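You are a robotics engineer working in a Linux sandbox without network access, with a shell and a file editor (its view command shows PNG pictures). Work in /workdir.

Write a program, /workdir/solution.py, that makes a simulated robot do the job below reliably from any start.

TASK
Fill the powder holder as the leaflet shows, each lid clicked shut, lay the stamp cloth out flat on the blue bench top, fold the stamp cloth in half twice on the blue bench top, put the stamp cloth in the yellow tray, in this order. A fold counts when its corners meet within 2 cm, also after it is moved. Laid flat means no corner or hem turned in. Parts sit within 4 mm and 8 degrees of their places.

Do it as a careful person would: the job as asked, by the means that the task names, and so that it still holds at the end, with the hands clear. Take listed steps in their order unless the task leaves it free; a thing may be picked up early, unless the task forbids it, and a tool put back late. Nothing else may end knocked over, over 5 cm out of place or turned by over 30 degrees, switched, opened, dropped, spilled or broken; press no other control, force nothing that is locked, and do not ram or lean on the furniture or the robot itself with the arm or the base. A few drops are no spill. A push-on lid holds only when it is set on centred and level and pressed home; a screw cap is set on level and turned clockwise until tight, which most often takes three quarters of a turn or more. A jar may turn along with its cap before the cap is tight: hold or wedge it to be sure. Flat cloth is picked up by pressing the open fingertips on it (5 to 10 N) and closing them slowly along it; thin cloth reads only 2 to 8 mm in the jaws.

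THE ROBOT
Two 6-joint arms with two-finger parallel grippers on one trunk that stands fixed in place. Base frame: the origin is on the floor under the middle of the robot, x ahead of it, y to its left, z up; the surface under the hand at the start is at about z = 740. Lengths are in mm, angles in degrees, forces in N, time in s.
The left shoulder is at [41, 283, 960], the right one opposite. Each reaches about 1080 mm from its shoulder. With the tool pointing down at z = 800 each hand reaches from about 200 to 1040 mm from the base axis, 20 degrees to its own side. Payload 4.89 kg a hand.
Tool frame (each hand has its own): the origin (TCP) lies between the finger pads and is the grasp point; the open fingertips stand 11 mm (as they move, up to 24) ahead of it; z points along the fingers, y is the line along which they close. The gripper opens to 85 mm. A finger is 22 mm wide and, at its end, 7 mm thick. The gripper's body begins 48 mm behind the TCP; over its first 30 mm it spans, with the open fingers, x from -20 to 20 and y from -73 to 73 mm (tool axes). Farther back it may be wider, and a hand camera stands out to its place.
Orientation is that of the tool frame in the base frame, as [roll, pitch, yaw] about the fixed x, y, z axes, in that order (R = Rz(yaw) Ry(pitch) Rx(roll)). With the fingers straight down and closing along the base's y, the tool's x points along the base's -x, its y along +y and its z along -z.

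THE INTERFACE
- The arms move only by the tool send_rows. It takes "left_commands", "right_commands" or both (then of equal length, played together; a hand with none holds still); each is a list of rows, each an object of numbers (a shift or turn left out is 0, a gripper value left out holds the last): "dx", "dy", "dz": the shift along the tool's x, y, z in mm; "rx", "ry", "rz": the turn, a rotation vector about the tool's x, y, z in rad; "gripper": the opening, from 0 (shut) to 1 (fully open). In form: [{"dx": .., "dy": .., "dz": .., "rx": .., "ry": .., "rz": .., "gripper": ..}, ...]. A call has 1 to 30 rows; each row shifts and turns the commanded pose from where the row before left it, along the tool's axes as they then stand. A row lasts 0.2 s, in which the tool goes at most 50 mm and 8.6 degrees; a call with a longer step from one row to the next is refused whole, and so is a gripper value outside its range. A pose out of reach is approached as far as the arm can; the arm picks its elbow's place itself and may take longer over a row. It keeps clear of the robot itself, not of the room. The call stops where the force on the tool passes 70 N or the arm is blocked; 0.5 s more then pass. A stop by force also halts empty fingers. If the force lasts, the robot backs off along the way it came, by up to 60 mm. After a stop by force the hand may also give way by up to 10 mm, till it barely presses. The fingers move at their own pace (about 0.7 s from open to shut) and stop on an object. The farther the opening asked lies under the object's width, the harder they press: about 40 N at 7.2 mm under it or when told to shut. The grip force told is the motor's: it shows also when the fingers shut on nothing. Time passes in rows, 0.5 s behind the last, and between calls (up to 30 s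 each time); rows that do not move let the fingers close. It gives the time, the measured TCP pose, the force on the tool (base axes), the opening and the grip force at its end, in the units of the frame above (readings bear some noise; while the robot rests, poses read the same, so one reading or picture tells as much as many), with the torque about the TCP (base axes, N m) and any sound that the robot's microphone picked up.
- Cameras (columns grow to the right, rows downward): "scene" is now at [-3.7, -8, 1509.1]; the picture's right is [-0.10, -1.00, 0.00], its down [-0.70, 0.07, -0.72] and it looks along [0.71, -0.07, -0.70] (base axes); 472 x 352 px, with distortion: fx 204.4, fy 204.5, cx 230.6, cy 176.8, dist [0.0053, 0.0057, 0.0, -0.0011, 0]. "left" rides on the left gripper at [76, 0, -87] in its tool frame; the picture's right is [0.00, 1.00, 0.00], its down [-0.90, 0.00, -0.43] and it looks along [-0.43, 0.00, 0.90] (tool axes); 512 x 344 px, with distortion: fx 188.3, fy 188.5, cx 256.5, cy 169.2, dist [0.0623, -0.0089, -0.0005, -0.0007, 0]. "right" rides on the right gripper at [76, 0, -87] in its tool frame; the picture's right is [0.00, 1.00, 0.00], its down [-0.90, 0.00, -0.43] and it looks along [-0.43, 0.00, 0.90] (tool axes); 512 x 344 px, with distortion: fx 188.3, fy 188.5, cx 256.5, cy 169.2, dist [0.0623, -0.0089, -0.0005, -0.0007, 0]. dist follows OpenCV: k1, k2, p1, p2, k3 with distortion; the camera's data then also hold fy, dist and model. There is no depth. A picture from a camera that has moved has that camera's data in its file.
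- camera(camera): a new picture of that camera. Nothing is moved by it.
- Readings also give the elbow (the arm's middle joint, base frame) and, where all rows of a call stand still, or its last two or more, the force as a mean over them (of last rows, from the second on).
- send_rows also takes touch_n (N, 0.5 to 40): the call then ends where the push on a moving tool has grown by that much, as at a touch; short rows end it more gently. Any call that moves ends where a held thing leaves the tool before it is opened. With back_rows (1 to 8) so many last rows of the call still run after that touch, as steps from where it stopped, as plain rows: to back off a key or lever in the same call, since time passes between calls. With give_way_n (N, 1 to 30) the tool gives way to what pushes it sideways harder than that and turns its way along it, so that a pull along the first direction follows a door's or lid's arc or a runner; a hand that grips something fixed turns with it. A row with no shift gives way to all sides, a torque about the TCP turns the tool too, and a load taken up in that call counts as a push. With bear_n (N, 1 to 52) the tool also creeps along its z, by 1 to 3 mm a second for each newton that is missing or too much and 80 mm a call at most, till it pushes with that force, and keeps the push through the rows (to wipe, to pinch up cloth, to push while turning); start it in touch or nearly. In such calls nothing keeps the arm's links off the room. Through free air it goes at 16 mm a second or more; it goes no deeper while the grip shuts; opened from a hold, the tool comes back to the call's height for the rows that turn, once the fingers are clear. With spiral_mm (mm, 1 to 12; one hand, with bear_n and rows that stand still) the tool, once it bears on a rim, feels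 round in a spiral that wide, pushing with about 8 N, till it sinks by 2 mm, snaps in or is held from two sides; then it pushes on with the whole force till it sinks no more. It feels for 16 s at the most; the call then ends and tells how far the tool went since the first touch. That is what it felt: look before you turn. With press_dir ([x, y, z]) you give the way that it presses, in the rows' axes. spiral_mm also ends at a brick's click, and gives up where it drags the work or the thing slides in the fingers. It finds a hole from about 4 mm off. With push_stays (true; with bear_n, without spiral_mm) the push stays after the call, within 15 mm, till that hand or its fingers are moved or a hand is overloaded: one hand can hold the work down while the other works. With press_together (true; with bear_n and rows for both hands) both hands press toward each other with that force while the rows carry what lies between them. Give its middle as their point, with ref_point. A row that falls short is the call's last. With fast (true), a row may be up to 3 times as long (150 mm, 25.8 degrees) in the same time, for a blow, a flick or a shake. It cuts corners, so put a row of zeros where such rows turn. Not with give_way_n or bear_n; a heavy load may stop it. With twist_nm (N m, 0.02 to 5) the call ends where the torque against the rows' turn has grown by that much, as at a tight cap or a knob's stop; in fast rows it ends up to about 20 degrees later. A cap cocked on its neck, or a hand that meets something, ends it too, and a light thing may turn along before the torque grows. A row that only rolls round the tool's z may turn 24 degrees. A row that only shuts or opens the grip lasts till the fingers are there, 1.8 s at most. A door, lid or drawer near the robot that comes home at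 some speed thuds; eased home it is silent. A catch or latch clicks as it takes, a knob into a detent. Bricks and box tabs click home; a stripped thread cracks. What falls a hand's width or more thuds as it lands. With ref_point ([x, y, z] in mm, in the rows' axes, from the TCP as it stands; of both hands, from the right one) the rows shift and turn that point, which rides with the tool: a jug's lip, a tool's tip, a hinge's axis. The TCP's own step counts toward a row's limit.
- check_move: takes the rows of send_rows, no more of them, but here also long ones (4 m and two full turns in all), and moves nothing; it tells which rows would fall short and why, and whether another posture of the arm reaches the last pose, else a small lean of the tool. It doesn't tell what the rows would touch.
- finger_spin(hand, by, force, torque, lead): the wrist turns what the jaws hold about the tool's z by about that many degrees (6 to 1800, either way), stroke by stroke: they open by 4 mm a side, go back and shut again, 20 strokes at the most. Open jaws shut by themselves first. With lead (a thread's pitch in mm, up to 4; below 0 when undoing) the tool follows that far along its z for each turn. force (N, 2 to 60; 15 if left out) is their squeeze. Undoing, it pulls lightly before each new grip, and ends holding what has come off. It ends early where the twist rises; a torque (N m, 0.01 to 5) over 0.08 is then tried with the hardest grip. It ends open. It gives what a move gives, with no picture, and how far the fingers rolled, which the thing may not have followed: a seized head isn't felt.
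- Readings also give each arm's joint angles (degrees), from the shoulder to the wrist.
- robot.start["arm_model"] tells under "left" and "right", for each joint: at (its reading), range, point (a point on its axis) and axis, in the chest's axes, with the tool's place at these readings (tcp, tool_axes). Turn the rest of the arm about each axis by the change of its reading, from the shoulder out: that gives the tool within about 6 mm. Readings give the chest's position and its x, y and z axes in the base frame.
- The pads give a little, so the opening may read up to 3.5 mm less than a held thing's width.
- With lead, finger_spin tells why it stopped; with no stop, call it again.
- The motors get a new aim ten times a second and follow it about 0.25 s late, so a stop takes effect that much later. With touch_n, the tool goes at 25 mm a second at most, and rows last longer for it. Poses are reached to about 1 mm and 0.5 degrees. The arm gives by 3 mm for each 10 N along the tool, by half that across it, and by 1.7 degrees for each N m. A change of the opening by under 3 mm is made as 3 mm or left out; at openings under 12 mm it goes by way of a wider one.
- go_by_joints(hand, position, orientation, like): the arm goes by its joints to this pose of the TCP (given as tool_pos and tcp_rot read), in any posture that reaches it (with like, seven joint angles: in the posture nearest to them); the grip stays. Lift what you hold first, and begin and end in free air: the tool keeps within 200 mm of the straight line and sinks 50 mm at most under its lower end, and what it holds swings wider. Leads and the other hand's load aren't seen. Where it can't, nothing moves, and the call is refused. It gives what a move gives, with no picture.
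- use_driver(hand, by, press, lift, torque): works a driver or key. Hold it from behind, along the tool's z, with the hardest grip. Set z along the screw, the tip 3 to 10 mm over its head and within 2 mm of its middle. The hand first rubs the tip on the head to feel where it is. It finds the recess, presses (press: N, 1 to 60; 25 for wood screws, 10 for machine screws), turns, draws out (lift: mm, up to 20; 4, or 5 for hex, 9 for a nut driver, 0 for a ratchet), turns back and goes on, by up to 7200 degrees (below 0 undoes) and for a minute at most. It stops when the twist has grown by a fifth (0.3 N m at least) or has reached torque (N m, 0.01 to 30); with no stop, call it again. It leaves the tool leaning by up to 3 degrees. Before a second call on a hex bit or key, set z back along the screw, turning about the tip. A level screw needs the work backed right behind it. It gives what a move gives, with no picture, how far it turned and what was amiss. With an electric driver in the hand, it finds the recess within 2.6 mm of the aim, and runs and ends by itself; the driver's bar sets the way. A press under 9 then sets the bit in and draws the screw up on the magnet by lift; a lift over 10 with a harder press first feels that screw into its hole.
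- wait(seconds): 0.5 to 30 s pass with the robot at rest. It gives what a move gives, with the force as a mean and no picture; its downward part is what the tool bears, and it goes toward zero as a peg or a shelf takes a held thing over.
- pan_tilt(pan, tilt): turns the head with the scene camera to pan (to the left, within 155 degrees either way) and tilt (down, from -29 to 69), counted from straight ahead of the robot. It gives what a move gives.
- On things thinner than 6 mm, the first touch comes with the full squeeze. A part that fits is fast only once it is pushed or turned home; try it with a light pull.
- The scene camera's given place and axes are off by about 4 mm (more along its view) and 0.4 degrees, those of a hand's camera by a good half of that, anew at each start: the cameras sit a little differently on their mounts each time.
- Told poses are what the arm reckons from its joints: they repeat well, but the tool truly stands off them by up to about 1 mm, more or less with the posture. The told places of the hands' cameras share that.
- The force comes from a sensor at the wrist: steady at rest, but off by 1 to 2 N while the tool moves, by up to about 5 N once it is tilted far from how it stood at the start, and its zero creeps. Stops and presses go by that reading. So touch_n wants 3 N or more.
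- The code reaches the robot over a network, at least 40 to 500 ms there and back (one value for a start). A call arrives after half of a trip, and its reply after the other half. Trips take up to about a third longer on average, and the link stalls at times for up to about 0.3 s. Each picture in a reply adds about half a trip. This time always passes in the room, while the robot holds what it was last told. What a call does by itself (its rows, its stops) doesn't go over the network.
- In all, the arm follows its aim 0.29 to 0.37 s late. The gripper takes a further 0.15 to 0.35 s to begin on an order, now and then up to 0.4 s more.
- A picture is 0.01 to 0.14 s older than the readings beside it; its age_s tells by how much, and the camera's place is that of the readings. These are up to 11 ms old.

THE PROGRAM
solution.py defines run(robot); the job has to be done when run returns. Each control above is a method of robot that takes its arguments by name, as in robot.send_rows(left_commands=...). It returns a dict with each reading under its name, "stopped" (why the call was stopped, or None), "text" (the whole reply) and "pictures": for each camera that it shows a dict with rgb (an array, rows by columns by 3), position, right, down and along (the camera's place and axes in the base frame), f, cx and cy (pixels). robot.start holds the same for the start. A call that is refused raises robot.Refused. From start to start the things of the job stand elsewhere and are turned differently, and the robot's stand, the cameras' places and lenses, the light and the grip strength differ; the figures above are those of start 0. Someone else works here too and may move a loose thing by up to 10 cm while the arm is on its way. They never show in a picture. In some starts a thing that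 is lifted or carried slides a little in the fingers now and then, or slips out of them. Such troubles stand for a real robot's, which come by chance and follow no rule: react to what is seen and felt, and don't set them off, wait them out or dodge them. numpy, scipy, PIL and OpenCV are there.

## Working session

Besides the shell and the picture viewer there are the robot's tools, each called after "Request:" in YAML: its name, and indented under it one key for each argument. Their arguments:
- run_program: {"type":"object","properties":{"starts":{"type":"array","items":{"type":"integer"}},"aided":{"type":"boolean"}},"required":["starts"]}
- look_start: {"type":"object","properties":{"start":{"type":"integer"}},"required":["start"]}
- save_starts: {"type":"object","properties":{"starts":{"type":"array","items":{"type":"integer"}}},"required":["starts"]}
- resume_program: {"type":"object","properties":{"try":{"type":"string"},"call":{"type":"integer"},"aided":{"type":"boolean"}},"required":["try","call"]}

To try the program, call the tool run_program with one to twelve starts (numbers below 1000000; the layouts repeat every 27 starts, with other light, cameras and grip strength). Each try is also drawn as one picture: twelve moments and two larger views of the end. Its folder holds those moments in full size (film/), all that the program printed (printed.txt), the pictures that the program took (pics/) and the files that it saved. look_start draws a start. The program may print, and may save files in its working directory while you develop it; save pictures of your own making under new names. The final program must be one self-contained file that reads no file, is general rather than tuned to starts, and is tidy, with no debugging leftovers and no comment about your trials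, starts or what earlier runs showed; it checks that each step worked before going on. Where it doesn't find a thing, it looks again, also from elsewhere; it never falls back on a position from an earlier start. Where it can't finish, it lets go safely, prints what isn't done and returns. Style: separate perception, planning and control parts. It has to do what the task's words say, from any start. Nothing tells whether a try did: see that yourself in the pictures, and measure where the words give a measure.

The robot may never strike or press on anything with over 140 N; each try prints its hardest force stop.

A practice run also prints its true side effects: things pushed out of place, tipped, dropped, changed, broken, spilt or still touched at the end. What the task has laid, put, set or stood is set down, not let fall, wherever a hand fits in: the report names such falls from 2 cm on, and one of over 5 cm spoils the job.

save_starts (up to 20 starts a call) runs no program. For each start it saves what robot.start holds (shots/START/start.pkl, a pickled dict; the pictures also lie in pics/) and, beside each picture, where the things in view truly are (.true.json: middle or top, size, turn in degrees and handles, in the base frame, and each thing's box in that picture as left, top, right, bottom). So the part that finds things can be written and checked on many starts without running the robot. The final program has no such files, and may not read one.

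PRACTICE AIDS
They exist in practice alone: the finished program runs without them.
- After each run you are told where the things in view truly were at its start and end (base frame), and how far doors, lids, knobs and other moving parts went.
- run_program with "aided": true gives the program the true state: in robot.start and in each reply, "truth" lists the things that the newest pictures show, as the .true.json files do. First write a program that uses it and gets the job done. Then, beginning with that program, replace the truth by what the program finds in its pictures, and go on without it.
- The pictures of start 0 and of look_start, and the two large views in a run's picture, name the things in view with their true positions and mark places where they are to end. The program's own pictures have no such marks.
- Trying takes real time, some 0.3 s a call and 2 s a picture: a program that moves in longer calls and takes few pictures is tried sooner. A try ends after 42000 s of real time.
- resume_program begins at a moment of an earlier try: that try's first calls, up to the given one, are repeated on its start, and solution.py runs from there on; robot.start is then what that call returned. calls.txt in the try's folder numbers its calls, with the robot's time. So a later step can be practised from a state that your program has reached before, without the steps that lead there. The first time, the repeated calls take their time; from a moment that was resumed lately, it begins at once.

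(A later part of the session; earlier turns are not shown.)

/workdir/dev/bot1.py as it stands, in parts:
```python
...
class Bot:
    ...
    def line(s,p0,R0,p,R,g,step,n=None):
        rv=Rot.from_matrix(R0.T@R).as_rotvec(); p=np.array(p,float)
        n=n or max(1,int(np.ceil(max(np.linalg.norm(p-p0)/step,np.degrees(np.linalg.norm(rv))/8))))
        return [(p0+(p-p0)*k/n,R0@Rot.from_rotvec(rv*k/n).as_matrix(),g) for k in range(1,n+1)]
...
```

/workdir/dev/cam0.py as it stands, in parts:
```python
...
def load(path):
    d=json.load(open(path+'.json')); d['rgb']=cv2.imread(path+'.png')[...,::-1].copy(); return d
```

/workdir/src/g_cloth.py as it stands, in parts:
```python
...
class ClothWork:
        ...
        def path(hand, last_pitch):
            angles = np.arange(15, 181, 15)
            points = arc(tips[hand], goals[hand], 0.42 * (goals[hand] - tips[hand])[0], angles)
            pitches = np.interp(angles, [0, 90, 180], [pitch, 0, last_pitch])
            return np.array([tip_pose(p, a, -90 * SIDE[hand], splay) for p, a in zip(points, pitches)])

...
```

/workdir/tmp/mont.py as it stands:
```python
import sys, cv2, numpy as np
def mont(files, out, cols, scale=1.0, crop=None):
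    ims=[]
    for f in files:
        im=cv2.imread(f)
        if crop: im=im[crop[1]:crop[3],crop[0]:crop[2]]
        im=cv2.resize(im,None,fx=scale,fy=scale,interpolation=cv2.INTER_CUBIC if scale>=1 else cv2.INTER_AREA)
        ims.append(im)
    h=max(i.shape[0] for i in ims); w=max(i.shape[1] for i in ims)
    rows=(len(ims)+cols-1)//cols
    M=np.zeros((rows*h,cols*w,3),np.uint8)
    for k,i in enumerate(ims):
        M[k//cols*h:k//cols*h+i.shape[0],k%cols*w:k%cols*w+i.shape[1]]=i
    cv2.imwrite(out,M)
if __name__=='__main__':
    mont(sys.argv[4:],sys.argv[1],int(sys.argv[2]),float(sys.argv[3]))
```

```bash
cd /workdir; cat src/g_cloth.py; cat dev/e10.py dev/devlib.py dev/devtail.py dev/build.sh
```

```text
# ======================================================================================
# Control: the cloth. It is slid about under pressing fingertips, and taken by its faces
# where it stands out over the bench's front edge; only a crumpled cloth is pinched.
# ======================================================================================

OVERHANG = 30.0
EDGE_GAP = 4.0
LAYER = 1.15


def other(hand):
    return HANDS[hand == 'left']


class ClothWork:
    """Lays the cloth flat, folds it twice and puts it in the tray."""

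    def __init__(self, body, world):
        self.body, self.world = body, world
        self.front, self.line = world.front, world.cloth_line()
        self.near = world.cloth.centre
        self.doubled = []

    def look(self):
        """Looks straight down on the cloth, following it until it shows whole."""
        for _ in range(4):
            hand = 'left' if self.near[1] > -30 else 'right'
            poses = [[max(self.near[0] + 15, self.front + 85) - back, self.near[1], 1040, 0, 0, 0]
                     for back in range(0, 200, 20)]
            pose = first_reachable([hand], poses, lambda _, option: option)
            self.body.travel({hand: pose, other(hand): self.body.parked(other(hand))}, self.world.blocks(), OPEN)
            cloth = Cloth.seen_in(self.body.look(hand), self.near)
            if cloth is None:
                self.near = self.world.find_cloth()
                continue
            moved, self.near = np.linalg.norm(cloth.centre - self.near), cloth.centre
            if cloth.whole or moved < 25:
                return cloth
        raise Trouble('the cloth is not to be seen')

    def layers(self, hand):
        return round(self.body.width(hand) / LAYER)

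    def touch_down(self, poses, opening):
        self.body.travel({h: shifted(pose, dz=75) for h, pose in poses.items()}, self.world.blocks(), opening, 835)
        self.body.go({h: [shifted(pose, dz=z) for z in (45, 22, 11, 6)] for h, pose in poses.items()}, step=32)

    def rise(self, hands):
        self.body.go({hand: [shifted(self.body.pose(hand), dz=z) for z in (12, 24, 40, 80)] for hand in hands})

    def shove(self, cloth, point, goal, turn=0.0):
        """Slides and turns the whole cloth so that `point` comes to `goal`."""
        inside = np.array([self.front + 48, -np.inf])
        end = np.maximum(goal + turned(np.maximum(cloth.centre, inside) - point, turn), inside)
        opening = 70 if cloth.spread > 0.4 else 50
        hand, poses = plan_shove(point + turned(end - goal, -turn), end, turn, opening, self.world.blocks())
        self.touch_down({hand: poses[0]}, opening)
        self.body.grip([hand], before=3, bear_n=5)
        self.body.go({hand: self.body.pose(hand) + poses[1] - poses[0]}, step=10, swing=7, bear_n=5)
        self.rise([hand])
        self.near = goal + turned(cloth.centre - point, turn)
        self.doubled = [goal + turned(corner - point, turn) for corner in self.doubled]

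    def offer(self, cloth, ends):
        """Slides the side between these ends squarely over the front edge; gives the cloth and the ends there."""
        goal = np.array([self.front - OVERHANG, self.line])
        for _ in range(3):
            self.shove(cloth, ends.mean(0), goal, wrap(-90 - bearing(ends[1] - ends[0])))
            cloth = self.look()
            ends = cloth.overhang(self.front)
            if ends is None:
                ends = cloth.side(cloth.side_facing([-1, 0]))
            elif np.abs(ends[:, 0] - goal[0]).max() < 8:
                return cloth, ends
        raise Trouble('the cloth does not slide to the edge')

    def take(self, places, splay=0.0):
        """Grips the overhanging cloth by its faces at these y; gives the fingertips' points and their pitch."""
        tips = {hand: np.array([self.front - EDGE_GAP, y, BENCH_Z + 2]) for hand, y in places.items()}

        def way_in(hand, pitch):
            steps = ((70, 130, 20), (60, 60, pitch - 15), (48, 8, pitch), (24, 0, pitch), (6, 0, pitch), (0, 0, pitch))
            return np.array([tip_pose(tips[hand] + [-x, 0, z], p, -90 * SIDE[hand], splay) for x, z, p in steps])

        pitch = first_reachable(tips, (65, 58, 50), way_in)
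        self.body.travel({hand: way_in(hand, pitch)[0] for hand in tips}, self.world.blocks(), 50)
        self.body.go({hand: way_in(hand, pitch)[1:] for hand in tips}, step=40, swing=12)
        self.body.grip(tips, 0)
        return tips, pitch

    def give_back(self, hands):
        """Lets go of the overhanging cloth."""
        self.body.grip(hands, 40)
        self.body.go({hand: [shifted(self.body.pose(hand), dx=-45, dz=z) for z in (0, 110)] for hand in hands})

    def let_go(self, hands):
        """Opens a little and draws the fingers off the hem, which then falls flat."""
        self.body.grip(hands, 16)
        poses = {hand: self.body.pose(hand) for hand in hands}
        self.body.go({hand: [shifted(pose, *(-axes_of(pose)[:, 2] * back)) for back in (12, 24, 36, 90)]
                      for hand, pose in poses.items()})

    def trail(self, yaws, span, length):
        """Lifts the cloth in both hands, draws it taut and lays it down by drawing it in over the front edge."""
        body = self.body

        def poses(hand, *steps):
            y = self.line + SIDE[hand] * span / 2
            return np.array([tip_pose([self.front + x, y, BENCH_Z + z], pitch, yaws[hand]) for x, z, pitch in steps])

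        def move(*steps, **options):
            arrived = body.go({hand: poses(hand, *steps) for hand in HANDS}, **options)
            return arrived and all(self.layers(hand) for hand in HANDS)

        holding = move((90, length + 45, 0), step=35)
        if holding:
            span = min(span + 100, CLOTH_SIZE[0])
            move((90, length + 45, 0), step=4, touch_n=4)
            span = body.pose('left')[1] - body.pose('right')[1] - 6
            holding = move((-35, length + 15, 0), step=35)
        if holding:
            move((-35, 80, 0), (40, 45, 0), step=35)
        else:
            move((20, length + 45, 0), (60, length / 2, 0), step=30)
        pitch = first_reachable(HANDS, (0, 10, 20, 30), lambda hand, pitch: poses(hand, (length - 18, 8, pitch)))
        for _ in range(2):
            if body.go({h: poses(h, (length - 40, 25, pitch), (length - 18, 8, pitch)) for h in HANDS}, step=24):
                break
        self.near = np.array([self.front + 15 + length / 2, self.line])
        self.doubled = []

    def lay_by_pinch(self, cloth, opening):
        """Pinches two far-apart points of a crumpled cloth and lays it out from them."""
        body = self.body
        poses = plan_lift(cloth, likely_hems(cloth), opening / 2 + 2, opening, self.world.blocks())
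        if poses is None:
            return False
        self.touch_down(poses, opening)
        closing = [{'dx': 0.1 * (-1) ** k, 'gripper': width / OPEN}
                   for k, width in enumerate(np.arange(opening - 5, 13, -5))]
        body.send(dict.fromkeys(HANDS, [{'dz': 0.0}] * 4 + closing + [{'gripper': 0.0}, {'dz': 0.0}]), bear_n=7)
        if all(self.layers(hand) for hand in HANDS):
            across = (poses['left'] - poses['right'])[:2]
            body.go({hand: [shifted(body.pose(hand), dz=z) for z in (15, 35, 60)] for hand in HANDS})
            self.trail({hand: poses[hand][3] + wrap(90 - bearing(across)) for hand in HANDS},
                       min(np.linalg.norm(across), 210), CLOTH_SIZE[1] + 5)
        body.grip(HANDS, opening, before=3, bear_n=5)
        body.go({hand: shifted(body.pose(hand), 14, 20 * SIDE[hand]) for hand in HANDS}, step=6, bear_n=5)
        self.rise(HANDS)
        return True

    def lay_by_hem(self, cloth, ends, choosy):
        """Lays the cloth out from the ends of a side; if choosy, only where each end is a single layer."""
        cloth, ends = self.offer(cloth, ends)
        tips, pitch = self.take({hand: end[1] - 17 * SIDE[hand] for hand, end in zip(HANDS, ends)})
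        layers = [self.layers(hand) for hand in HANDS]
        if min(layers) == 0 or (choosy and max(layers) > 1):
            self.doubled += [end for end, count in zip(ends, layers) if count != 1]
            self.give_back(HANDS)
            return False
        yaws = {hand: -90 * SIDE[hand] for hand in HANDS}
        span = tips['left'][1] - tips['right'][1]
        self.body.go({hand: [tip_pose(tips[hand] + [x, 0, z], share * pitch, yaws[hand])
                             for x, z, share in ((0, 25, 0.9), (20, 120, 0.3))] for hand in HANDS}, step=30)
        self.trail(yaws, span, CLOTH_SIZE[int(span > CLOTH_SIZE.mean() - 40)])
        self.let_go(HANDS)
        return True

    def flatten(self):
        refusals = 0
        for attempt in range(16):
            cloth = self.look()
            beyond = self.front - cloth.outline[:, 0].min()
            if cloth.is_flat() and beyond < 3:
                return cloth
            hems = [ends for _, ends in cloth.hems() if cloth.spread > 0.48
                    and not any(np.linalg.norm(ends - corner, axis=1).min() < 35 for corner in self.doubled)]
            if cloth.is_flat() or (beyond > 22 and not hems):
                self.shove(cloth, cloth.centre, np.array([cloth.centre[0] + beyond + 25, self.line]))
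            elif hems:
                refusals = 0 if self.lay_by_hem(cloth, hems[0], refusals < 2) else refusals + 1
            elif not self.lay_by_pinch(cloth, 44 + 6 * (attempt % 3)):
                self.shove(cloth, cloth.centre, np.array([self.front + 140, self.line]),
                           0 if abs(cloth.centre[1] - self.line) > 40 else 60)
        raise Trouble('the cloth does not come flat')

    def fold(self, cloth, side):
        """Carries that side of the cloth over to the opposite one; gives the cloth as it then lies."""
        cloth, ends = self.offer(cloth, cloth.side(side))
        side = cloth.side_facing([-1, 0])
        near, far = cloth.side(side), cloth.side(side + 2)[::-1]
        splay = np.clip((185 - (near[0, 1] - near[1, 1])) / 5, 0, 14)
        tips, pitch = self.take({hand: end[1] - 18 * SIDE[hand] for hand, end in zip(HANDS, near)}, splay)
        if not all(self.layers(hand) for hand in HANDS):
            self.give_back(HANDS)
            return self.look()
        goals = {hand: at_height(end + (tips[hand][:2] - start) * [-1, 1] - [SHORT, 0], BENCH_Z + 10)
                 for hand, start, end in zip(HANDS, near, far)}

        def path(hand, last_pitch):
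            angles = np.arange(15, 181, 15)
            points = arc(tips[hand], goals[hand], 0.42 * (goals[hand] - tips[hand])[0], angles)
            pitches = np.interp(angles, [0, 90, 180], [pitch, 0, last_pitch])
            return np.array([tip_pose(p, a, -90 * SIDE[hand], splay) for p, a in zip(points, pitches)])

        last_pitch = first_reachable(HANDS, (0, 10, 20, 30), path)
        self.body.go({hand: path(hand, last_pitch) for hand in HANDS}, step=18)
        self.let_go(HANDS)
        self.near = far.mean(0) - [(far - near)[:, 0].mean() / 4, 0]
        return self.look()

    def stow(self, cloth):
        """Takes the folded cloth by its hems, which face away from the robot, and lays it in the tray."""
        body, hand = self.body, 'right'
        cloth, ends = self.offer(cloth, cloth.side(cloth.side_facing([1, 0])))
        tips, pitch = self.take({hand: ends[:, 1].mean()})
        tip = tips[hand]
        if self.layers(hand) < 4 and 0:
            self.give_back([hand])
            return None
        length = cloth.side(cloth.side_facing([1, 0]))[:, 0].mean() - tip[0]
        angles = np.array([15, 30, 50, 70, 90])
        points = arc(tip, tip + [1.8 * length, 0, 0], 0.95 * length, angles)
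        lifted = [tip_pose(point, pitch * (1 - angle / 90), 90) for point, angle in zip(points, angles)]
        body.go({hand: lifted + [shifted(lifted[-1], dz=60)]}, step=18)
        tray = self.world.tray
        turn = (tray.turn + 45) % 90 - 45
        ahead = at_height(heading(turn), 0)
        end = at_height(tray.centre - turned(cloth.centre - tip[:2], turn), BENCH_Z + 15)
        body.go({hand: tip_pose(end + ahead * length + UP * (length + 40), 0, 90, turn=turn)}, step=22)
        angles = np.array([90, 80, 65, 50, 35, 20, 10, 0])
        points = arc(end, end + 2 * ahead * length, length - 8, angles)
        body.go({hand: [tip_pose(point, 20 * (1 - angle / 90), 90, turn=turn) for point, angle in zip(points, angles)]},
                step=14)
        self.let_go([hand])
        self.near = tray.centre
        return self.look()
LINE = {0: -130, 3: -120, 22: -125, 23: -125, 16: -95, 17: -65, 24: -75}[START % 27]
SHORT = 2
class W:
    def __init__(s, T):
        s.T = T; s.front = T['blue bench top']['top'][0] - 269
        s.cloth = type('c', (), dict(centre=np.array(T['stamp cloth']['centre'][:2])))
    def cloth_line(s): return LINE
    def find_cloth(s): raise Trouble('lost')
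    @property
    def tray(s): Y = s.T['yellow tray']; return Block(Y['centre'], 762, (100, 105), Y['yaw'])
    def blocks(s):
        H = s.T['powder holder']
        return [Block(H['centre'], 758, (161, 37), H['yaw'])] + ([s.tray] if 'yellow tray' in s.T else [])
N = [0]; WORLD = []
def blook(self, hand):
    p = self.robot.camera(camera=hand); self.state = dict(self.state, truth=p.get('truth', [])); WORLD[0].T.update(truth(self))
    v = self.view = View(p['pictures'][hand], self.cast[hand]); self.cast[hand] = v.cast; self.pic = p['pictures'][hand]
    F = WORLD[0].front; g = at_height(plan_grid((F - 14, v.origin[1] - 260), (F + 14, v.origin[1] + 260), .5), 740)
    L = v.sample(cv2.GaussianBlur(v.rgb, (0, 0), .3), g); inn, out = L[-8:].mean(0), L[:8].mean(0); d = inn - out
    ok = (v.sample(v.likeness('blue'), g)[-8:].min(0) > .6) & (np.linalg.norm(d, axis=1) > 25) & (v.sample(v.clear, g).min(0) > .9)
    if ok.sum() > 100: self.e = np.median((F + 13.75 - .5 * (((L - out) * d).sum(-1) / (d * d).sum(-1)).sum(0))[ok]) - F
    v.origin[0] -= getattr(self, 'e', 0)
    return v
Body.look = blook
def traced_call(name, after=None):
    f = getattr(ClothWork, name)
    def g(self, *a, **k):
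        r = f(self, *a, **k)
        (after or (lambda *_: log(name, r if isinstance(r, bool) else '')))(self, r, a); return r
    setattr(ClothWork, name, g)
def seen(self, c, a):
    b = self.body; name = f'{N[0]:02d}'; N[0] += 1
    snap(b, b.view, name, c.centre); pickle.dump(dict(pic=b.pic, cast=b.view.cast, truth=truth(b), e=getattr(b, 'e', 0)), open(f'top_{name}.pkl', 'wb'))
    cl(b, name); log('      seen %.3f' % c.spread, c.sides.round().astype(int), 'gap %.0f e %.1f t %.0f' % (c.gaps.max(), getattr(b, 'e', 0), b.state['clock']))
traced_call('look', seen)
traced_call('take', lambda s, r, a: log('take', r[1], [s.body.width(h) for h in r[0]], [round(s.body.force(h)[2]) for h in r[0]]))
traced_call('shove', lambda s, r, a: log('shove', np.array(a[2]) - a[1], round(a[3]) if len(a) > 3 else 0))
traced_call('trail', lambda s, r, a: log('trail', round(a[1]), '->', round(s.body.pose('left')[1] - s.body.pose('right')[1]), a[2], [s.body.width(h) for h in HANDS]))
traced_call('lay_by_pinch'); traced_call('lay_by_hem')
def run(robot):
    b = Body(robot); w = W(truth(b)); WORLD.append(w); job = ClothWork(b, w)
    _l = job.look
    def limited():
        if b.state['clock'] > 420: raise Trouble('time')
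        return _l()
    job.look = limited
    c = job.flatten(); log('FLAT')
    c = job.fold(c, c.side_facing([-1, 0])); log('FOLD1')
    c = job.fold(c, c.side_facing([-1, .01], (1, 3))); log('FOLD2')
    job.stow(c); log('STOWED')


import time, os, pickle, re
T0 = time.time()
START = int((re.findall(r'start(\d+)', os.getcwd()) or [0])[-1])
def log(*a):
    with open('log.txt', 'a') as f: print(*[np.round(x, 1).tolist() if isinstance(x, (np.ndarray, float)) else x for x in a], file=f)
_send = Body.send
def send(self, rows, **o):
    ok = _send(self, rows, **o)
    if not ok: log('   !', round(self.state['clock'], 1), [l[:150] for l in self.state['text'].split('\n') if 'reach' in l or 'stop' in l])
    return ok
Body.send = send
def truth(b): return {t['name']: t for t in b.state.get('truth', [])}
def rep(b, tag, hands=HANDS):
    log(f"{tag} t={b.state['clock']:.1f}/{time.time()-T0:.0f}", *[f"| {h[0]} {np.round(b.pose(h)).astype(int).tolist()} F={np.round(b.force(h),1).tolist()} w={b.width(h)}" for h in hands])
def cl(b, tag):
    t = truth(b).get('stamp cloth')
    if not t: log('  ', tag, 'no truth'); return None
    c = np.array(t['own_corners'])
    log('  ', tag, (c-[0,0,740]).astype(int).tolist(), 'open', t['lies_open'], 'top', t['top_z'], 'sides', np.round(np.linalg.norm(c-np.roll(c,-1,0),axis=1)).astype(int).tolist())
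    return c
def snap(b, view, name, c, r=190):
    g = plan_grid((c[0]-r, c[1]-r), (c[0]+r, c[1]+r), 1.0)[::-1, ::-1]
    im = np.clip(view.sample(view.rgb, at_height(g, 742))*1.3, 0, 255).astype(np.uint8)
    t = truth(b).get('stamp cloth')
    for k, p in enumerate(t['own_corners'] if t else []):
        q = (int(c[1]+r-1-p[1]), int(c[0]+r-1-p[0])); cv2.circle(im, q, 2, (255,255,0), -1)
    cv2.putText(im, f'{START} {name}', (5,15), 0, .5, (255,255,255), 1)
    cv2.imwrite(f'top_{name}.png', im[..., ::-1])

_run = run
def run(robot):
    try: _run(robot)
    except Exception:
        import traceback; log(traceback.format_exc())
    log('END real', time.time() - T0)
cd /workdir; cat src/a_geometry.py src/b_view.py src/c2_cloth_sight.py src/d1_space.py src/d3_cloth_plan.py src/e_body.py src/g_cloth.py dev/devlib.py "$@" dev/devtail.py > solution.py
```

```bash
cd /workdir; ls runs | grep 015; python3 tmp/mont.py tmp/a.png 4 0.9 runs/015_start*/top_01.png; cat dev/lab.py dev/f1.py | head -120; cat runs/015_start300/calls.txt | cut -c1-110 | head -40
```

```text
015_start297
015_start300
015_start313
015_start314
015_start319
015_start320
015_start324
015_start327
015_start340
015_start341
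015_start346
015_start347
class W:
    def __init__(s, T):
        s.T = T; s.front = T['blue bench top']['top'][0] - 269
        s.cloth = type('c', (), dict(centre=np.array(T['stamp cloth']['centre'][:2])))
    def cloth_line(s): return -100
    def blocks(s):
        H, Y = s.T['powder holder'], s.T['yellow tray']
        return [Block(H['centre'], 758, (161, 37), H['yaw']), Block(Y['centre'], 762, (100, 105), Y['yaw'])]
N = [0]
_look = ClothWork.look; _pinch = ClothWork.pinch
def blook(self, hand):
    p = self.robot.camera(camera=hand); self.state = dict(self.state, truth=p.get('truth', []))
    self.view = View(p['pictures'][hand], self.cast[hand]); self.cast[hand] = self.view.cast; self.pic = p['pictures'][hand]
    return self.view
Body.look = blook
def look(self, hand=None):
    c = _look(self, hand); b = self.body; name = f'{N[0]:02d}'; N[0] += 1
    snap(b, b.view, name, c.centre); pickle.dump(dict(pic=b.pic, cast=b.view.cast, truth=truth(b)), open(f'top_{name}.pkl', 'wb'))
    c.true = cl(b, name); log('      seen %.3f' % c.spread, np.linalg.norm(np.roll(c.tips, -1, 0) - c.tips, axis=1).round(), 't', b.state['clock'])
    return c
ClothWork.look = look
def pinch(self, poses, opening):
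    r = _pinch(self, poses, opening); rep(self.body, 'pinched', poses); return r
ClothWork.pinch = pinch
def setup(robot):
    b = Body(robot)
    if 'left_tool_pos' not in b.state: b.state = robot.wait(seconds=0.5)
    T = truth(b)
    T.setdefault('yellow tray', dict(centre=[786, -443, 751], yaw=-94)); T.setdefault('powder holder', dict(centre=[988, -119, 749], yaw=-109))
    T.setdefault('blue bench top', dict(top=[869, -75, 740])); T.setdefault('stamp cloth', dict(centre=[730, -90, 745]))
    w = W(T); return b, w, ClothWork(b, w), T
def face_pose(hand, tip, pitch, splay=6.0, turn=0.0):
    s = SIDE[hand]
    axes = axes_of([0, 0, 0, turn - 90 * s, 0, s * pitch]) @ FINGERS_DOWN @ axes_of([0, 0, 0, 0, splay, 0])
    return pose_from(np.asarray(tip, float) - 24 * axes[:, 2], axes)
def near_side(c):
    k = np.argmin([(c.corners[i] + c.corners[(i + 1) % 4])[0] for i in range(4)])
    return c.corners[[k, (k + 1) % 4, (k + 3) % 4, (k + 2) % 4]]  # near left, near right, far left, far right
PITCH = 65
def face_grip(b, tips, splay=6.0, opening=50):
    hs = list(tips)
    b.travel({h: face_pose(h, tips[h] + [-70, 0, 130], 20, splay + 4) for h in hs}, [], opening)
    b.go({h: [face_pose(h, tips[h] + [-60, 0, 60], 50, splay + 2), face_pose(h, tips[h] + [-48, 0, 8], PITCH, splay)] for h in hs}, step=50, swing=12)
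    b.go({h: [face_pose(h, tips[h] + [x, 0, 0], PITCH, splay) for x in (-24, -6, 0)] for h in hs}, step=20)
    b.grip(hs, 0); rep(b, 'face grip', hs)
def shove(job, start, end, turn, hand='right', opening=70, yaw=0):
    b = job.body
    job.touch_down({hand: np.array([*start, 741 + tip_ahead(opening) + 4, yaw + 15 * -SIDE[hand] - turn / 2, 0, 0])}, opening); b.grip([hand], before=3, bear_n=5)
    b.go({hand: b.pose(hand) + [*(np.array(end) - start), 0, turn, 0, 0]}, step=8, swing=7, bear_n=5); job.rise([hand]); job.near = np.array(end, float)
def carry_fold(job, c, F, insets=(22, 14), short=4, splay=6):
    b = job.body; q = near_side(c); log('fig', q)
    tips = {'left': np.array([F - 4, q[0, 1] - insets[0], 742]), 'right': np.array([F - 4, q[1, 1] + insets[1], 742])}
    tab = F - 4 - q[:2, 0]; log('tab', tab)
    face_grip(b, tips, splay); cl(b, 'gripped')
    paths = {}
    for k, h in enumerate(HANDS):
        goal = np.array([q[2 + k, 0] - tab[k] - short, tips[h][1] + q[2 + k, 1] - q[k, 1], 750]); d = goal - tips[h]
        paths[h] = [face_pose(h, tips[h] + d * (1 - np.cos(a)) / 2 + UP * 0.42 * d[0] * np.sin(a), PITCH * max(0, 1 - a / 1.57), splay) for a in np.radians(np.arange(15, 181, 15))]
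    b.go({h: p[:6] for h, p in paths.items()}, step=16); rep(b, 'apex'); cl(b, 'apex')
    b.go({h: p[6:] for h, p in paths.items()}, step=14); rep(b, 'down'); cl(b, 'down')
    b.grip(HANDS, 16); cl(b, 'open')
    b.go({h: [shifted(b.pose(h), 12, 0, 3), shifted(b.pose(h), 30, 0, 8), shifted(b.pose(h), 36, 0, 60)] for h in HANDS}, step=8)
    job.near = (q[2] + q[3]) / 2 - [60, 0]
def to_tray(job, c, F, Y, across):
    b = job.body; q = near_side(c); log('fig', q); tip = np.array([F - 4, q[0, 1] + across * (q[1, 1] - q[0, 1]), 743]); off = c.corners.mean(0) - tip[:2]
    face_grip(b, {'right': tip}, 0); cl(b, 'gripped'); L = q[2:, 0].mean() - tip[0]
    b.go({'right': [face_pose('right', tip + [L * (1 - np.cos(a)) * .9, 0, L * np.sin(a) * .95], PITCH * (1 - a / 1.571), 0) for a in np.radians([15, 30, 50, 70, 90])] + [face_pose('right', tip + [L * .9, 0, L + 55], 0, 0)]}, step=15); rep(b, 'up', ['right']); cl(b, 'up')
    turn = (Y['yaw'] + 45) % 90 - 45; u = heading(turn); end = np.array(Y['centre'][:2]) - off[0] * u - off[1] * left_of(u)
    b.go({'right': face_pose('right', [*(end + u * (L + 4)), 743 + L + 55], 0, 0, turn)}, step=22); cl(b, 'over')
    b.go({'right': [face_pose('right', [*(end + u * (L + 4)), 752 + L], 0, 0, turn)] + [face_pose('right', [*(end + u * L * (1 - np.cos(a))), 754 + (L - 10) * np.sin(a)], 55 * (1 - a / 1.571), 0, turn) for a in np.radians([80, 65, 50, 35, 20, 10, 0])]}, step=12); cl(b, 'in'); rep(b, 'in', ['right'])
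    b.go({'right': shifted(b.pose('right'), 0, 0, 4)}, grip=16); b.grip(['right'], 16); cl(b, 'open')
    p = b.pose('right'); b.go({'right': [shifted(p, *(-axes_of(p)[:, 2] * d)) for d in (36, 90)]}, step=10); job.near = np.array(Y['centre'][:2])
def run(robot):
    b, w, job, T = setup(robot); F = w.front
    c = job.look(); q = near_side(c)
    along = unit(q[2] + q[3] - q[0] - q[1]); across = left_of(along)
    pts = np.array([q[0] + along * 62 - across * 24, q[1] + along * 62 + across * 22]); m = pts.mean(0); half = np.linalg.norm(pts[0] - pts[1]) / 2
    ends = np.array([[F - 29 + 62, m[1] + half], [F - 29 + 62, m[1] - half]])
    P = {h: face_pose(h, [*p, 741], 0, 8) for h, p in zip(HANDS, pts)}
    job.touch_down({h: shifted(p, dz=3) for h, p in P.items()}, 0); b.grip(HANDS, before=3, bear_n=4); rep(b, 'pressed')
    b.go({h: shifted(b.pose(h), *(e - p)) for h, p, e in zip(HANDS, pts, ends)}, step=5, bear_n=4); rep(b, 'slid'); log('moved', ends - pts); job.rise(HANDS)
    carry_fold(job, job.look(), F)
    c = job.look('right'); q = near_side(c); m = c.corners.mean(0); half = np.linalg.norm(q[2:].mean(0) - m)
    shove(job, m, [F - 30 + half, -80], 180 - bearing(left_of(q[3] - q[2])))
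    c = job.look('right')
    to_tray(job, c, F, T['yellow tray'], 0.4)
    job.look('right')
1 2.1 s send_rows
2 2.2 s camera
3 7.0 s send_rows
4 8.5 s send_rows
5 18.6 s send_rows
6 19.9 s send_rows
7 22.3 s send_rows
8 24.9 s send_rows
9 26.4 s send_rows
10 29.0 s send_rows
11 31.5 s send_rows
12 33.8 s send_rows
13 35.5 s send_rows
14 37.0 s send_rows
15 40.3 s send_rows
16 40.5 s camera
17 43.1 s send_rows
18 44.6 s send_rows
19 46.1 s send_rows
20 49.6 s send_rows
21 51.1 s send_rows
22 53.0 s send_rows
23 53.2 s camera
24 55.7 s send_rows
25 57.2 s send_rows
26 58.7 s send_rows
27 60.0 s send_rows
28 61.6 s send_rows
29 63.6 s send_rows
30 63.7 s camera
31 66.3 s send_rows
32 67.8 s send_rows
33 69.3 s send_rows
34 70.7 s send_rows
35 72.2 s send_rows
36 74.1 s send_rows
37 74.2 s camera
```

View /workdir/tmp/a.png

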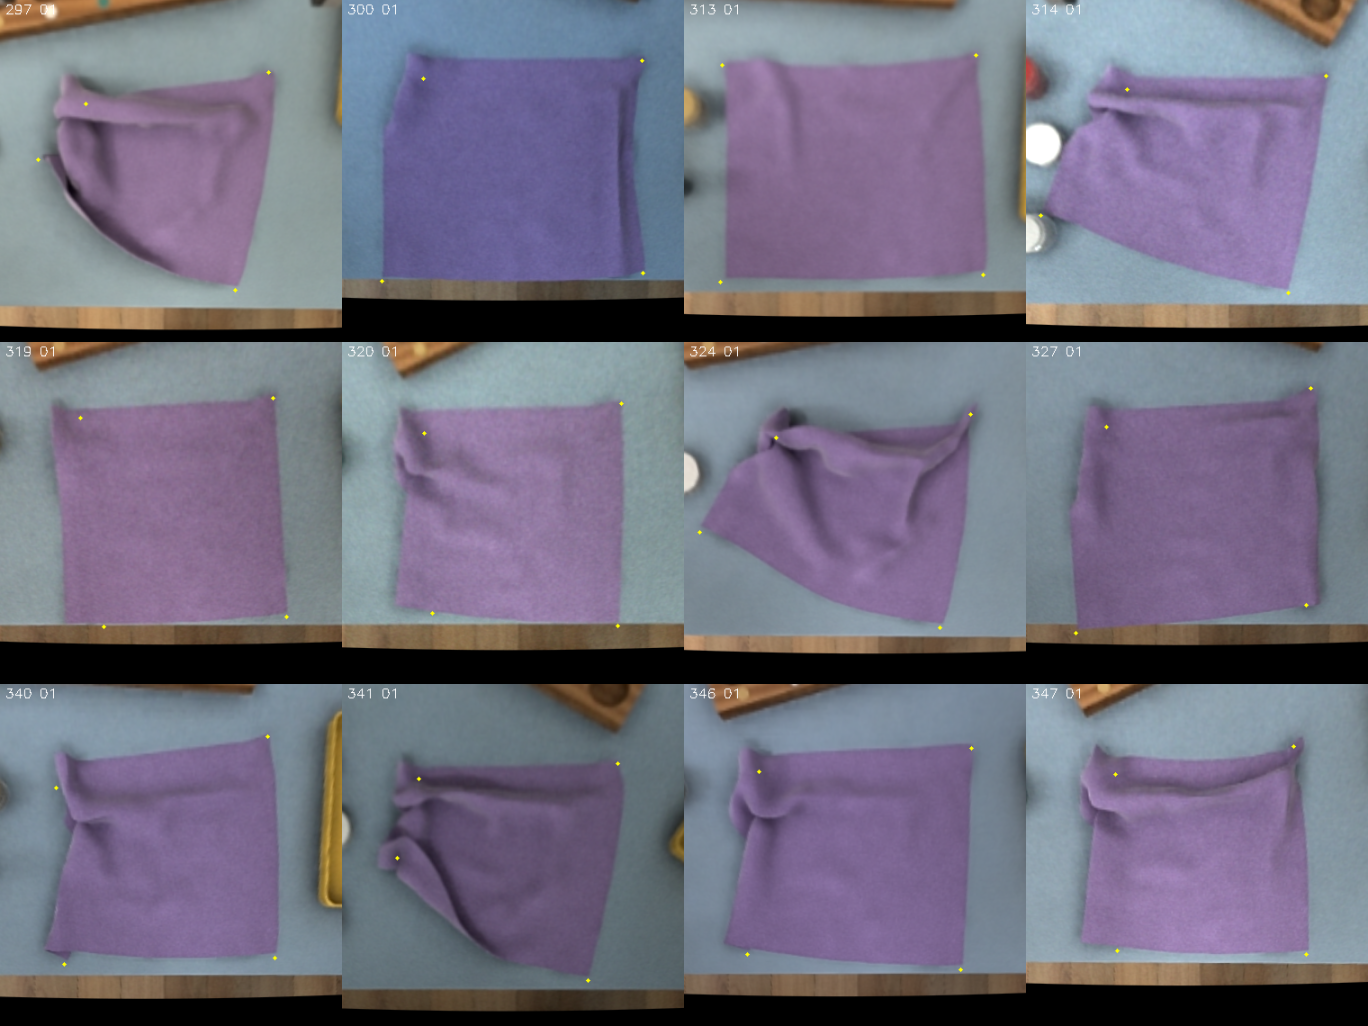

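```bash
cd /workdir
ls shots/0 shots/0/pics; ls tmp | tr '\n' ' '; python3 - <<'E'
import json,glob
T={}
for f in glob.glob('shots/0/pics/*.true.json'):
    d=json.load(open(f))
    for t in (d if isinstance(d,list) else d.get('things',d)): T[t['name']]=t
for k,v in T.items(): print({a:b for a,b in v.items() if a not in('box',)})
E
```

```text
shots/0:
pics
start.pkl

shots/0/pics:
000_left.json
000_left.png
000_left.true.json
000_right.json
000_right.png
000_right.true.json
000_scene.json
000_scene.png
000_scene.true.json
a.png b.png c1.py c2.py c3.py c4.py c5.py mont.py pin.sh show.sh topview.py truth.py {'name': 'powder holder', 'centre': [955.0, -74.0, 749.0], 'size': [322.0, 74.0, 18.0], 'yaw': -79.0, 'tilt': 0, 'foot_top_z': [740.0, 758.0]}
{'name': 'champagne powder jar', 'centre': [674.0, 254.0, 757.0], 'size': [42.0, 42.0, 34.0], 'yaw': 85.0, 'tilt': 0, 'foot_top_z': [740.0, 774.0]}
{'name': 'white powder jar', 'centre': [888.0, 189.0, 757.0], 'size': [42.0, 42.0, 34.0], 'yaw': -171.0, 'tilt': 0, 'foot_top_z': [740.0, 774.0]}
{'name': 'teal powder jar', 'centre': [818.0, 186.0, 757.0], 'size': [42.0, 42.0, 34.0], 'yaw': -174.0, 'tilt': 0, 'foot_top_z': [740.0, 774.0]}
{'name': 'ruby powder jar', 'centre': [852.0, 288.0, 757.0], 'size': [42.0, 42.0, 34.0], 'yaw': -60.0, 'tilt': 0, 'foot_top_z': [740.0, 774.0]}
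{'name': 'anti static dabber', 'centre': [742.0, 183.0, 776.0], 'size': [22.0, 22.0, 71.0], 'yaw': -162.0, 'tilt': 0, 'foot_top_z': [740.0, 811.0]}
{'name': 'powder brush', 'centre': [639.0, 392.0, 776.0], 'size': [30.0, 30.0, 72.0], 'yaw': 37.0, 'tilt': 0, 'foot_top_z': [740.0, 812.0]}
{'name': 'gold jar lid', 'centre': [897.0, 397.0, 746.0], 'size': [44.0, 44.0, 13.0], 'yaw': -177.0, 'tilt': 0, 'foot_top_z': [740.0, 753.0]}
{'name': 'white jar lid', 'centre': [772.0, 82.0, 746.0], 'size': [44.0, 44.0, 13.0], 'yaw': 94.0, 'tilt': 0, 'foot_top_z': [740.0, 753.0]}
{'name': 'teal jar lid', 'centre': [707.0, 441.0, 746.0], 'size': [44.0, 44.0, 13.0], 'yaw': -73.0, 'tilt': 0, 'foot_top_z': [740.0, 753.0]}
{'name': 'red jar lid', 'centre': [770.0, 259.0, 746.0], 'size': [44.0, 44.0, 13.0], 'yaw': 154.0, 'tilt': 0, 'foot_top_z': [740.0, 753.0]}
{'name': 'stamp cloth', 'centre': [747.0, -94.0, 753.0], 'corners': [[623.0, -93.0, 747.0], [594.0, -141.0, 741.0], [821.0, -214.0, 741.0], [831.0, -23.0, 753.0]], 'top_z': 785.0, 'own_corners': [[764.0, -11.0, 741.0], [824.0, -54.0, 741.0], [821.0, -214.0, 741.0], [594.0, -141.0, 741.0]], 'lies_open': 0.45}
{'name': 'blue bench top', 'top': [869.0, -75.0, 740.0], 'size': [1240.0, 538.0], 'yaw': -90.0}
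{'name': 'cloth tray', 'top': [895.0, -431.0, 744.0], 'size': [194.0, 204.0], 'yaw': -95.0}
{'name': 'yellow tray', 'centre': [895.0, -431.0, 751.0], 'size': [200.0, 210.0, 22.0], 'yaw': -95.0, 'tilt': 0, 'foot_top_z': [740.0, 762.0]}
```

```bash
cd /workdir; cat tmp/truth.py; cat > tmp/map.py <<'E'
import json,glob,cv2,numpy as np
def truth(s):
    T={}
    for f in glob.glob(f'shots/{s}/pics/*.true.json'):
        d=json.load(open(f))
        for t in (d if isinstance(d,list) else d.get('things',d)): T[t['name']]=t
    return T
S=0.25
def P(p): return (int((700-p[1])*S), int((1250-p[0])*S))
def box(im,c,l,w,yaw,col,th=-1):
    a=np.radians(yaw);u=np.array([np.cos(a),np.sin(a)]);v=np.array([-u[1],u[0]])
    q=[P(np.array(c[:2])+i*u*l/2+j*v*w/2) for i,j in((1,1),(1,-1),(-1,-1),(-1,1))]
    cv2.fillPoly(im,[np.int32(q)],col); return u
def draw(s):
    T=truth(s); im=np.full((180,375,3),40,np.uint8); B=T['blue bench top']['top']
    box(im,B,538,1240,0,(150,130,110)); box(im,[B[0]+140,B[1]+368],130,420,0,(255,255,255))
    H=T['powder holder']; u=box(im,H['centre'],322,74,H['yaw'],(40,80,140)); cv2.circle(im,P(np.array(H['centre'][:2])+137*u),3,(0,0,0),-1)
    Y=T['yellow tray']; box(im,Y['centre'],200,210,Y['yaw'],(30,190,220))
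    cv2.fillPoly(im,[np.int32([P(p) for p in T['stamp cloth']['corners']])],(160,80,140))
    for k,t in T.items():
        if 'jar' in k or 'dabber' in k or 'brush' in k:
            cv2.circle(im,P(t['centre']),int(t['size'][0]/2*S+.5),(0,200,0) if 'lid' in k else (0,0,255) if 'jar' in k else (0,0,0),-1)
    cv2.line(im,P((550,0)),P((1250,0)),(200,200,200),1)
    pts=[(1075,300),(1045,150),(990,0),(905,-150),(785,-300)]
    cv2.polylines(im,[np.int32([P(p) for p in pts])],False,(0,255,255),1);cv2.polylines(im,[np.int32([P((p[0],-p[1])) for p in pts])],False,(255,255,0),1)
    cv2.putText(im,str(s),(3,14),0,.5,(255,255,255)); return im
if __name__=='__main__':
    ims=[draw(s) for s in range(28)]
    cv2.imwrite('tmp/a.png',np.vstack([np.hstack(ims[k:k+4]) for k in range(0,28,4)]))
E
python3 tmp/map.py; cp start0/pics/000_scene.png tmp/b.png
```

```text
import json,glob
def truth(i):
    d={}
    for f in glob.glob(f'/workdir/shots/{i}/pics/*.true.json'):
        for t in json.load(open(f))['things']:
            d.setdefault(t['name'],t)
    return dTraceback (most recent call last):
  File "/workdir/tmp/map.py", line 28, in <module>
    ims=[draw(s) for s in range(28)]
         ~~~~^^^
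  File "/workdir/tmp/map.py", line 18, in draw
    Y=T['yellow tray']; box(im,Y['centre'],200,210,Y['yaw'],(30,190,220))
      ~^^^^^^^^^^^^^^^
KeyError: 'yellow tray'
```

View /workdir/tmp/a.png

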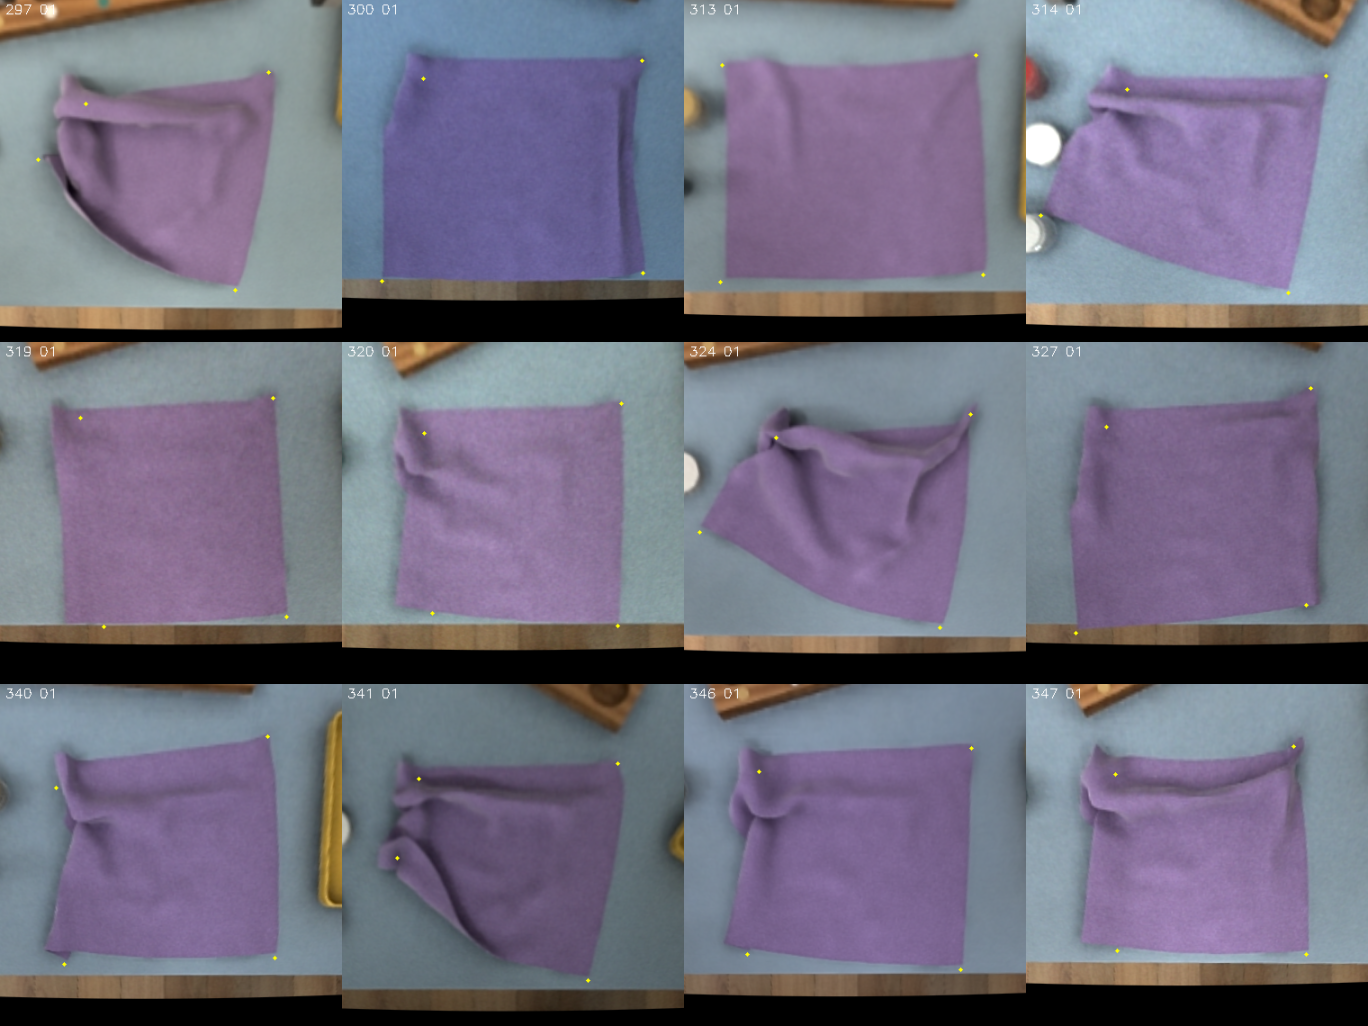

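View /workdir/tmp/b.png

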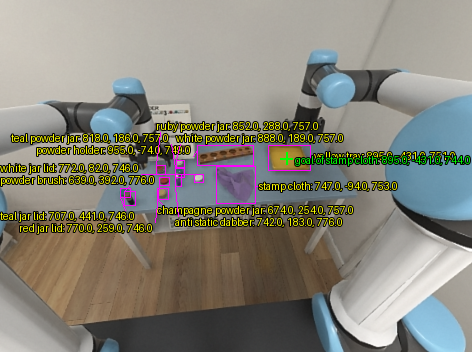

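```bash
cd /workdir; python3 - <<'E'
import sys,pickle,glob,json
sys.path.insert(0,'tmp')
from truth import truth
L={}
for s in range(30):
    for k,v in truth(s).items(): L.setdefault(s%27,{}).setdefault(k,v)
for f in glob.glob('runs/008_*/data.pkl'):
    d=pickle.load(open(f,'rb'))
    for k,v in d['truth'].items(): L[d['start']%27].setdefault(k,v)
names=set(L[0])
for l in L: 
    if names-set(L[l]): print(l,names-set(L[l]))
json.dump(L,open('tmp/layouts.json','w'))
E
sed -i "s/T=truth(s); im=/T=json.load(open('tmp\/layouts.json'))[str(s%27)]; im=/; s/Y=T\['yellow tray'\]/Y=T.get('yellow tray',dict(centre=[0,0],yaw=0))/" tmp/map.py; python3 tmp/map.py
```

```text
Traceback (most recent call last):
  File "<stdin>", line 9, in <module>
TypeError: unsupported operand type(s) for %: 'dict' and 'int'
Traceback (most recent call last):
  File "/workdir/tmp/map.py", line 28, in <module>
    ims=[draw(s) for s in range(28)]
         ~~~~^^^
  File "/workdir/tmp/map.py", line 15, in draw
    T=json.load(open('tmp/layouts.json'))[str(s%27)]; im=np.full((180,375,3),40,np.uint8); B=T['blue bench top']['top']
                ~~~~^^^^^^^^^^^^^^^^^^^^
FileNotFoundError: [Errno 2] No such file or directory: 'tmp/layouts.json'
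```

View /workdir/tmp/a.png

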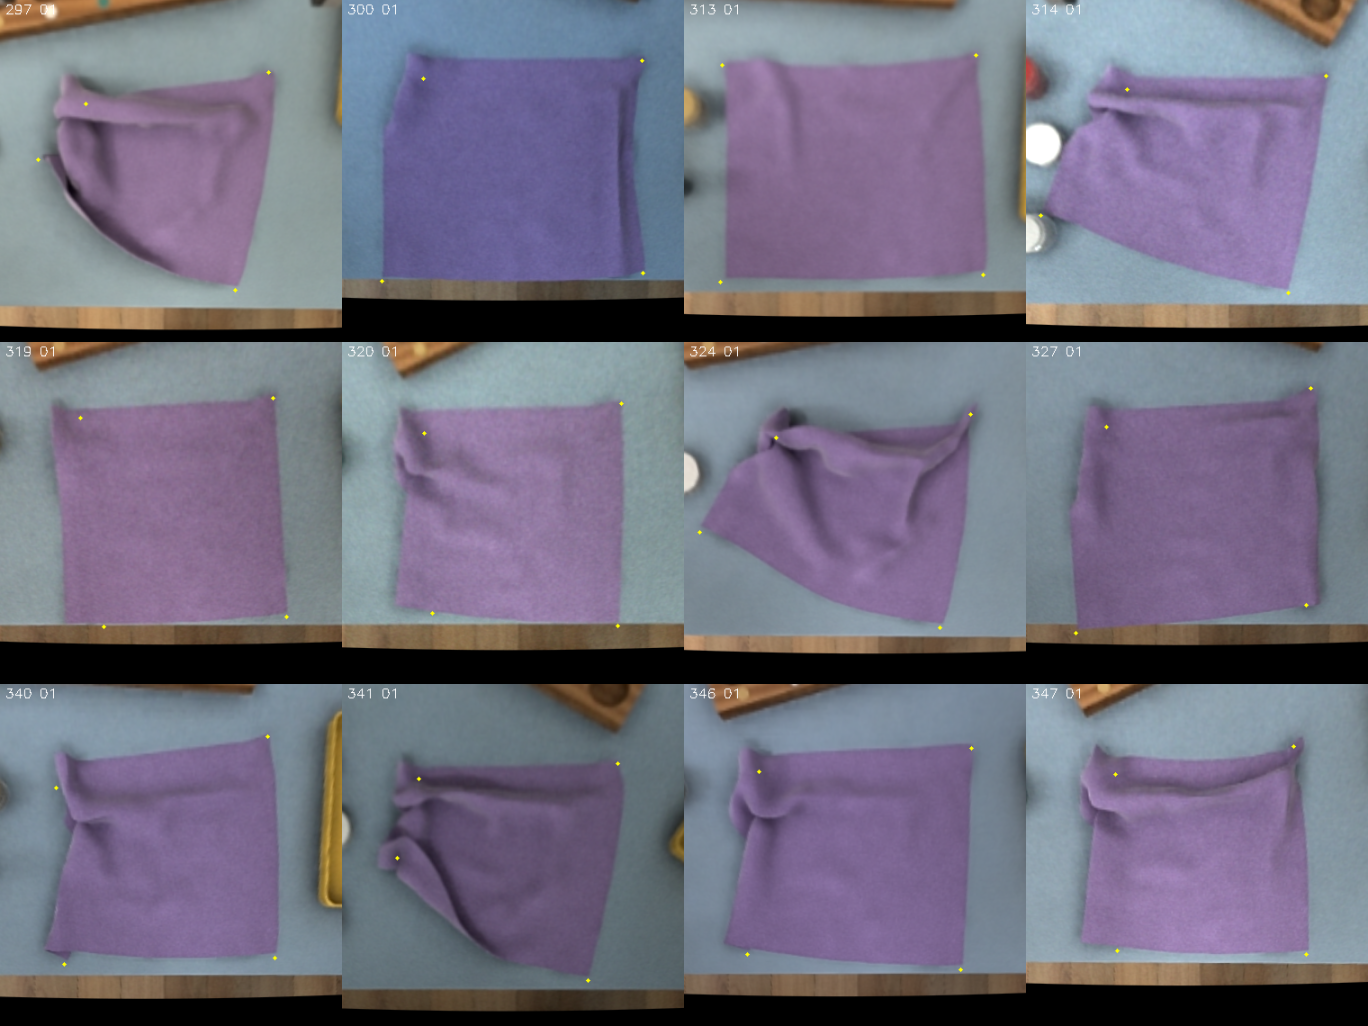

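```bash
cd /workdir; python3 - <<'E'
import sys,pickle,glob,json,re
sys.path.insert(0,'tmp')
from truth import truth
L={}
for s in range(30):
    for k,v in truth(s).items(): L.setdefault(s%27,{}).setdefault(k,v)
for f in glob.glob('runs/008_*/data.pkl'):
    d=pickle.load(open(f,'rb')); s=int(re.findall(r'start(\d+)',f)[0])
    for k,v in d['truth'].items(): L[s%27].setdefault(k,v)
names=set(L[0])
for l in L: 
    if names-set(L[l]): print(l,names-set(L[l]))
json.dump(L,open('tmp/layouts.json','w'))
E
python3 tmp/map.py && echo ok
```

```text
2 {'yellow tray', 'powder leaflet'}
4 {'powder leaflet'}
5 {'powder leaflet'}
7 {'powder leaflet'}
13 {'powder leaflet'}
14 {'powder leaflet'}
19 {'powder leaflet'}
22 {'powder leaflet'}
23 {'yellow tray'}
24 {'powder leaflet'}
ok
```

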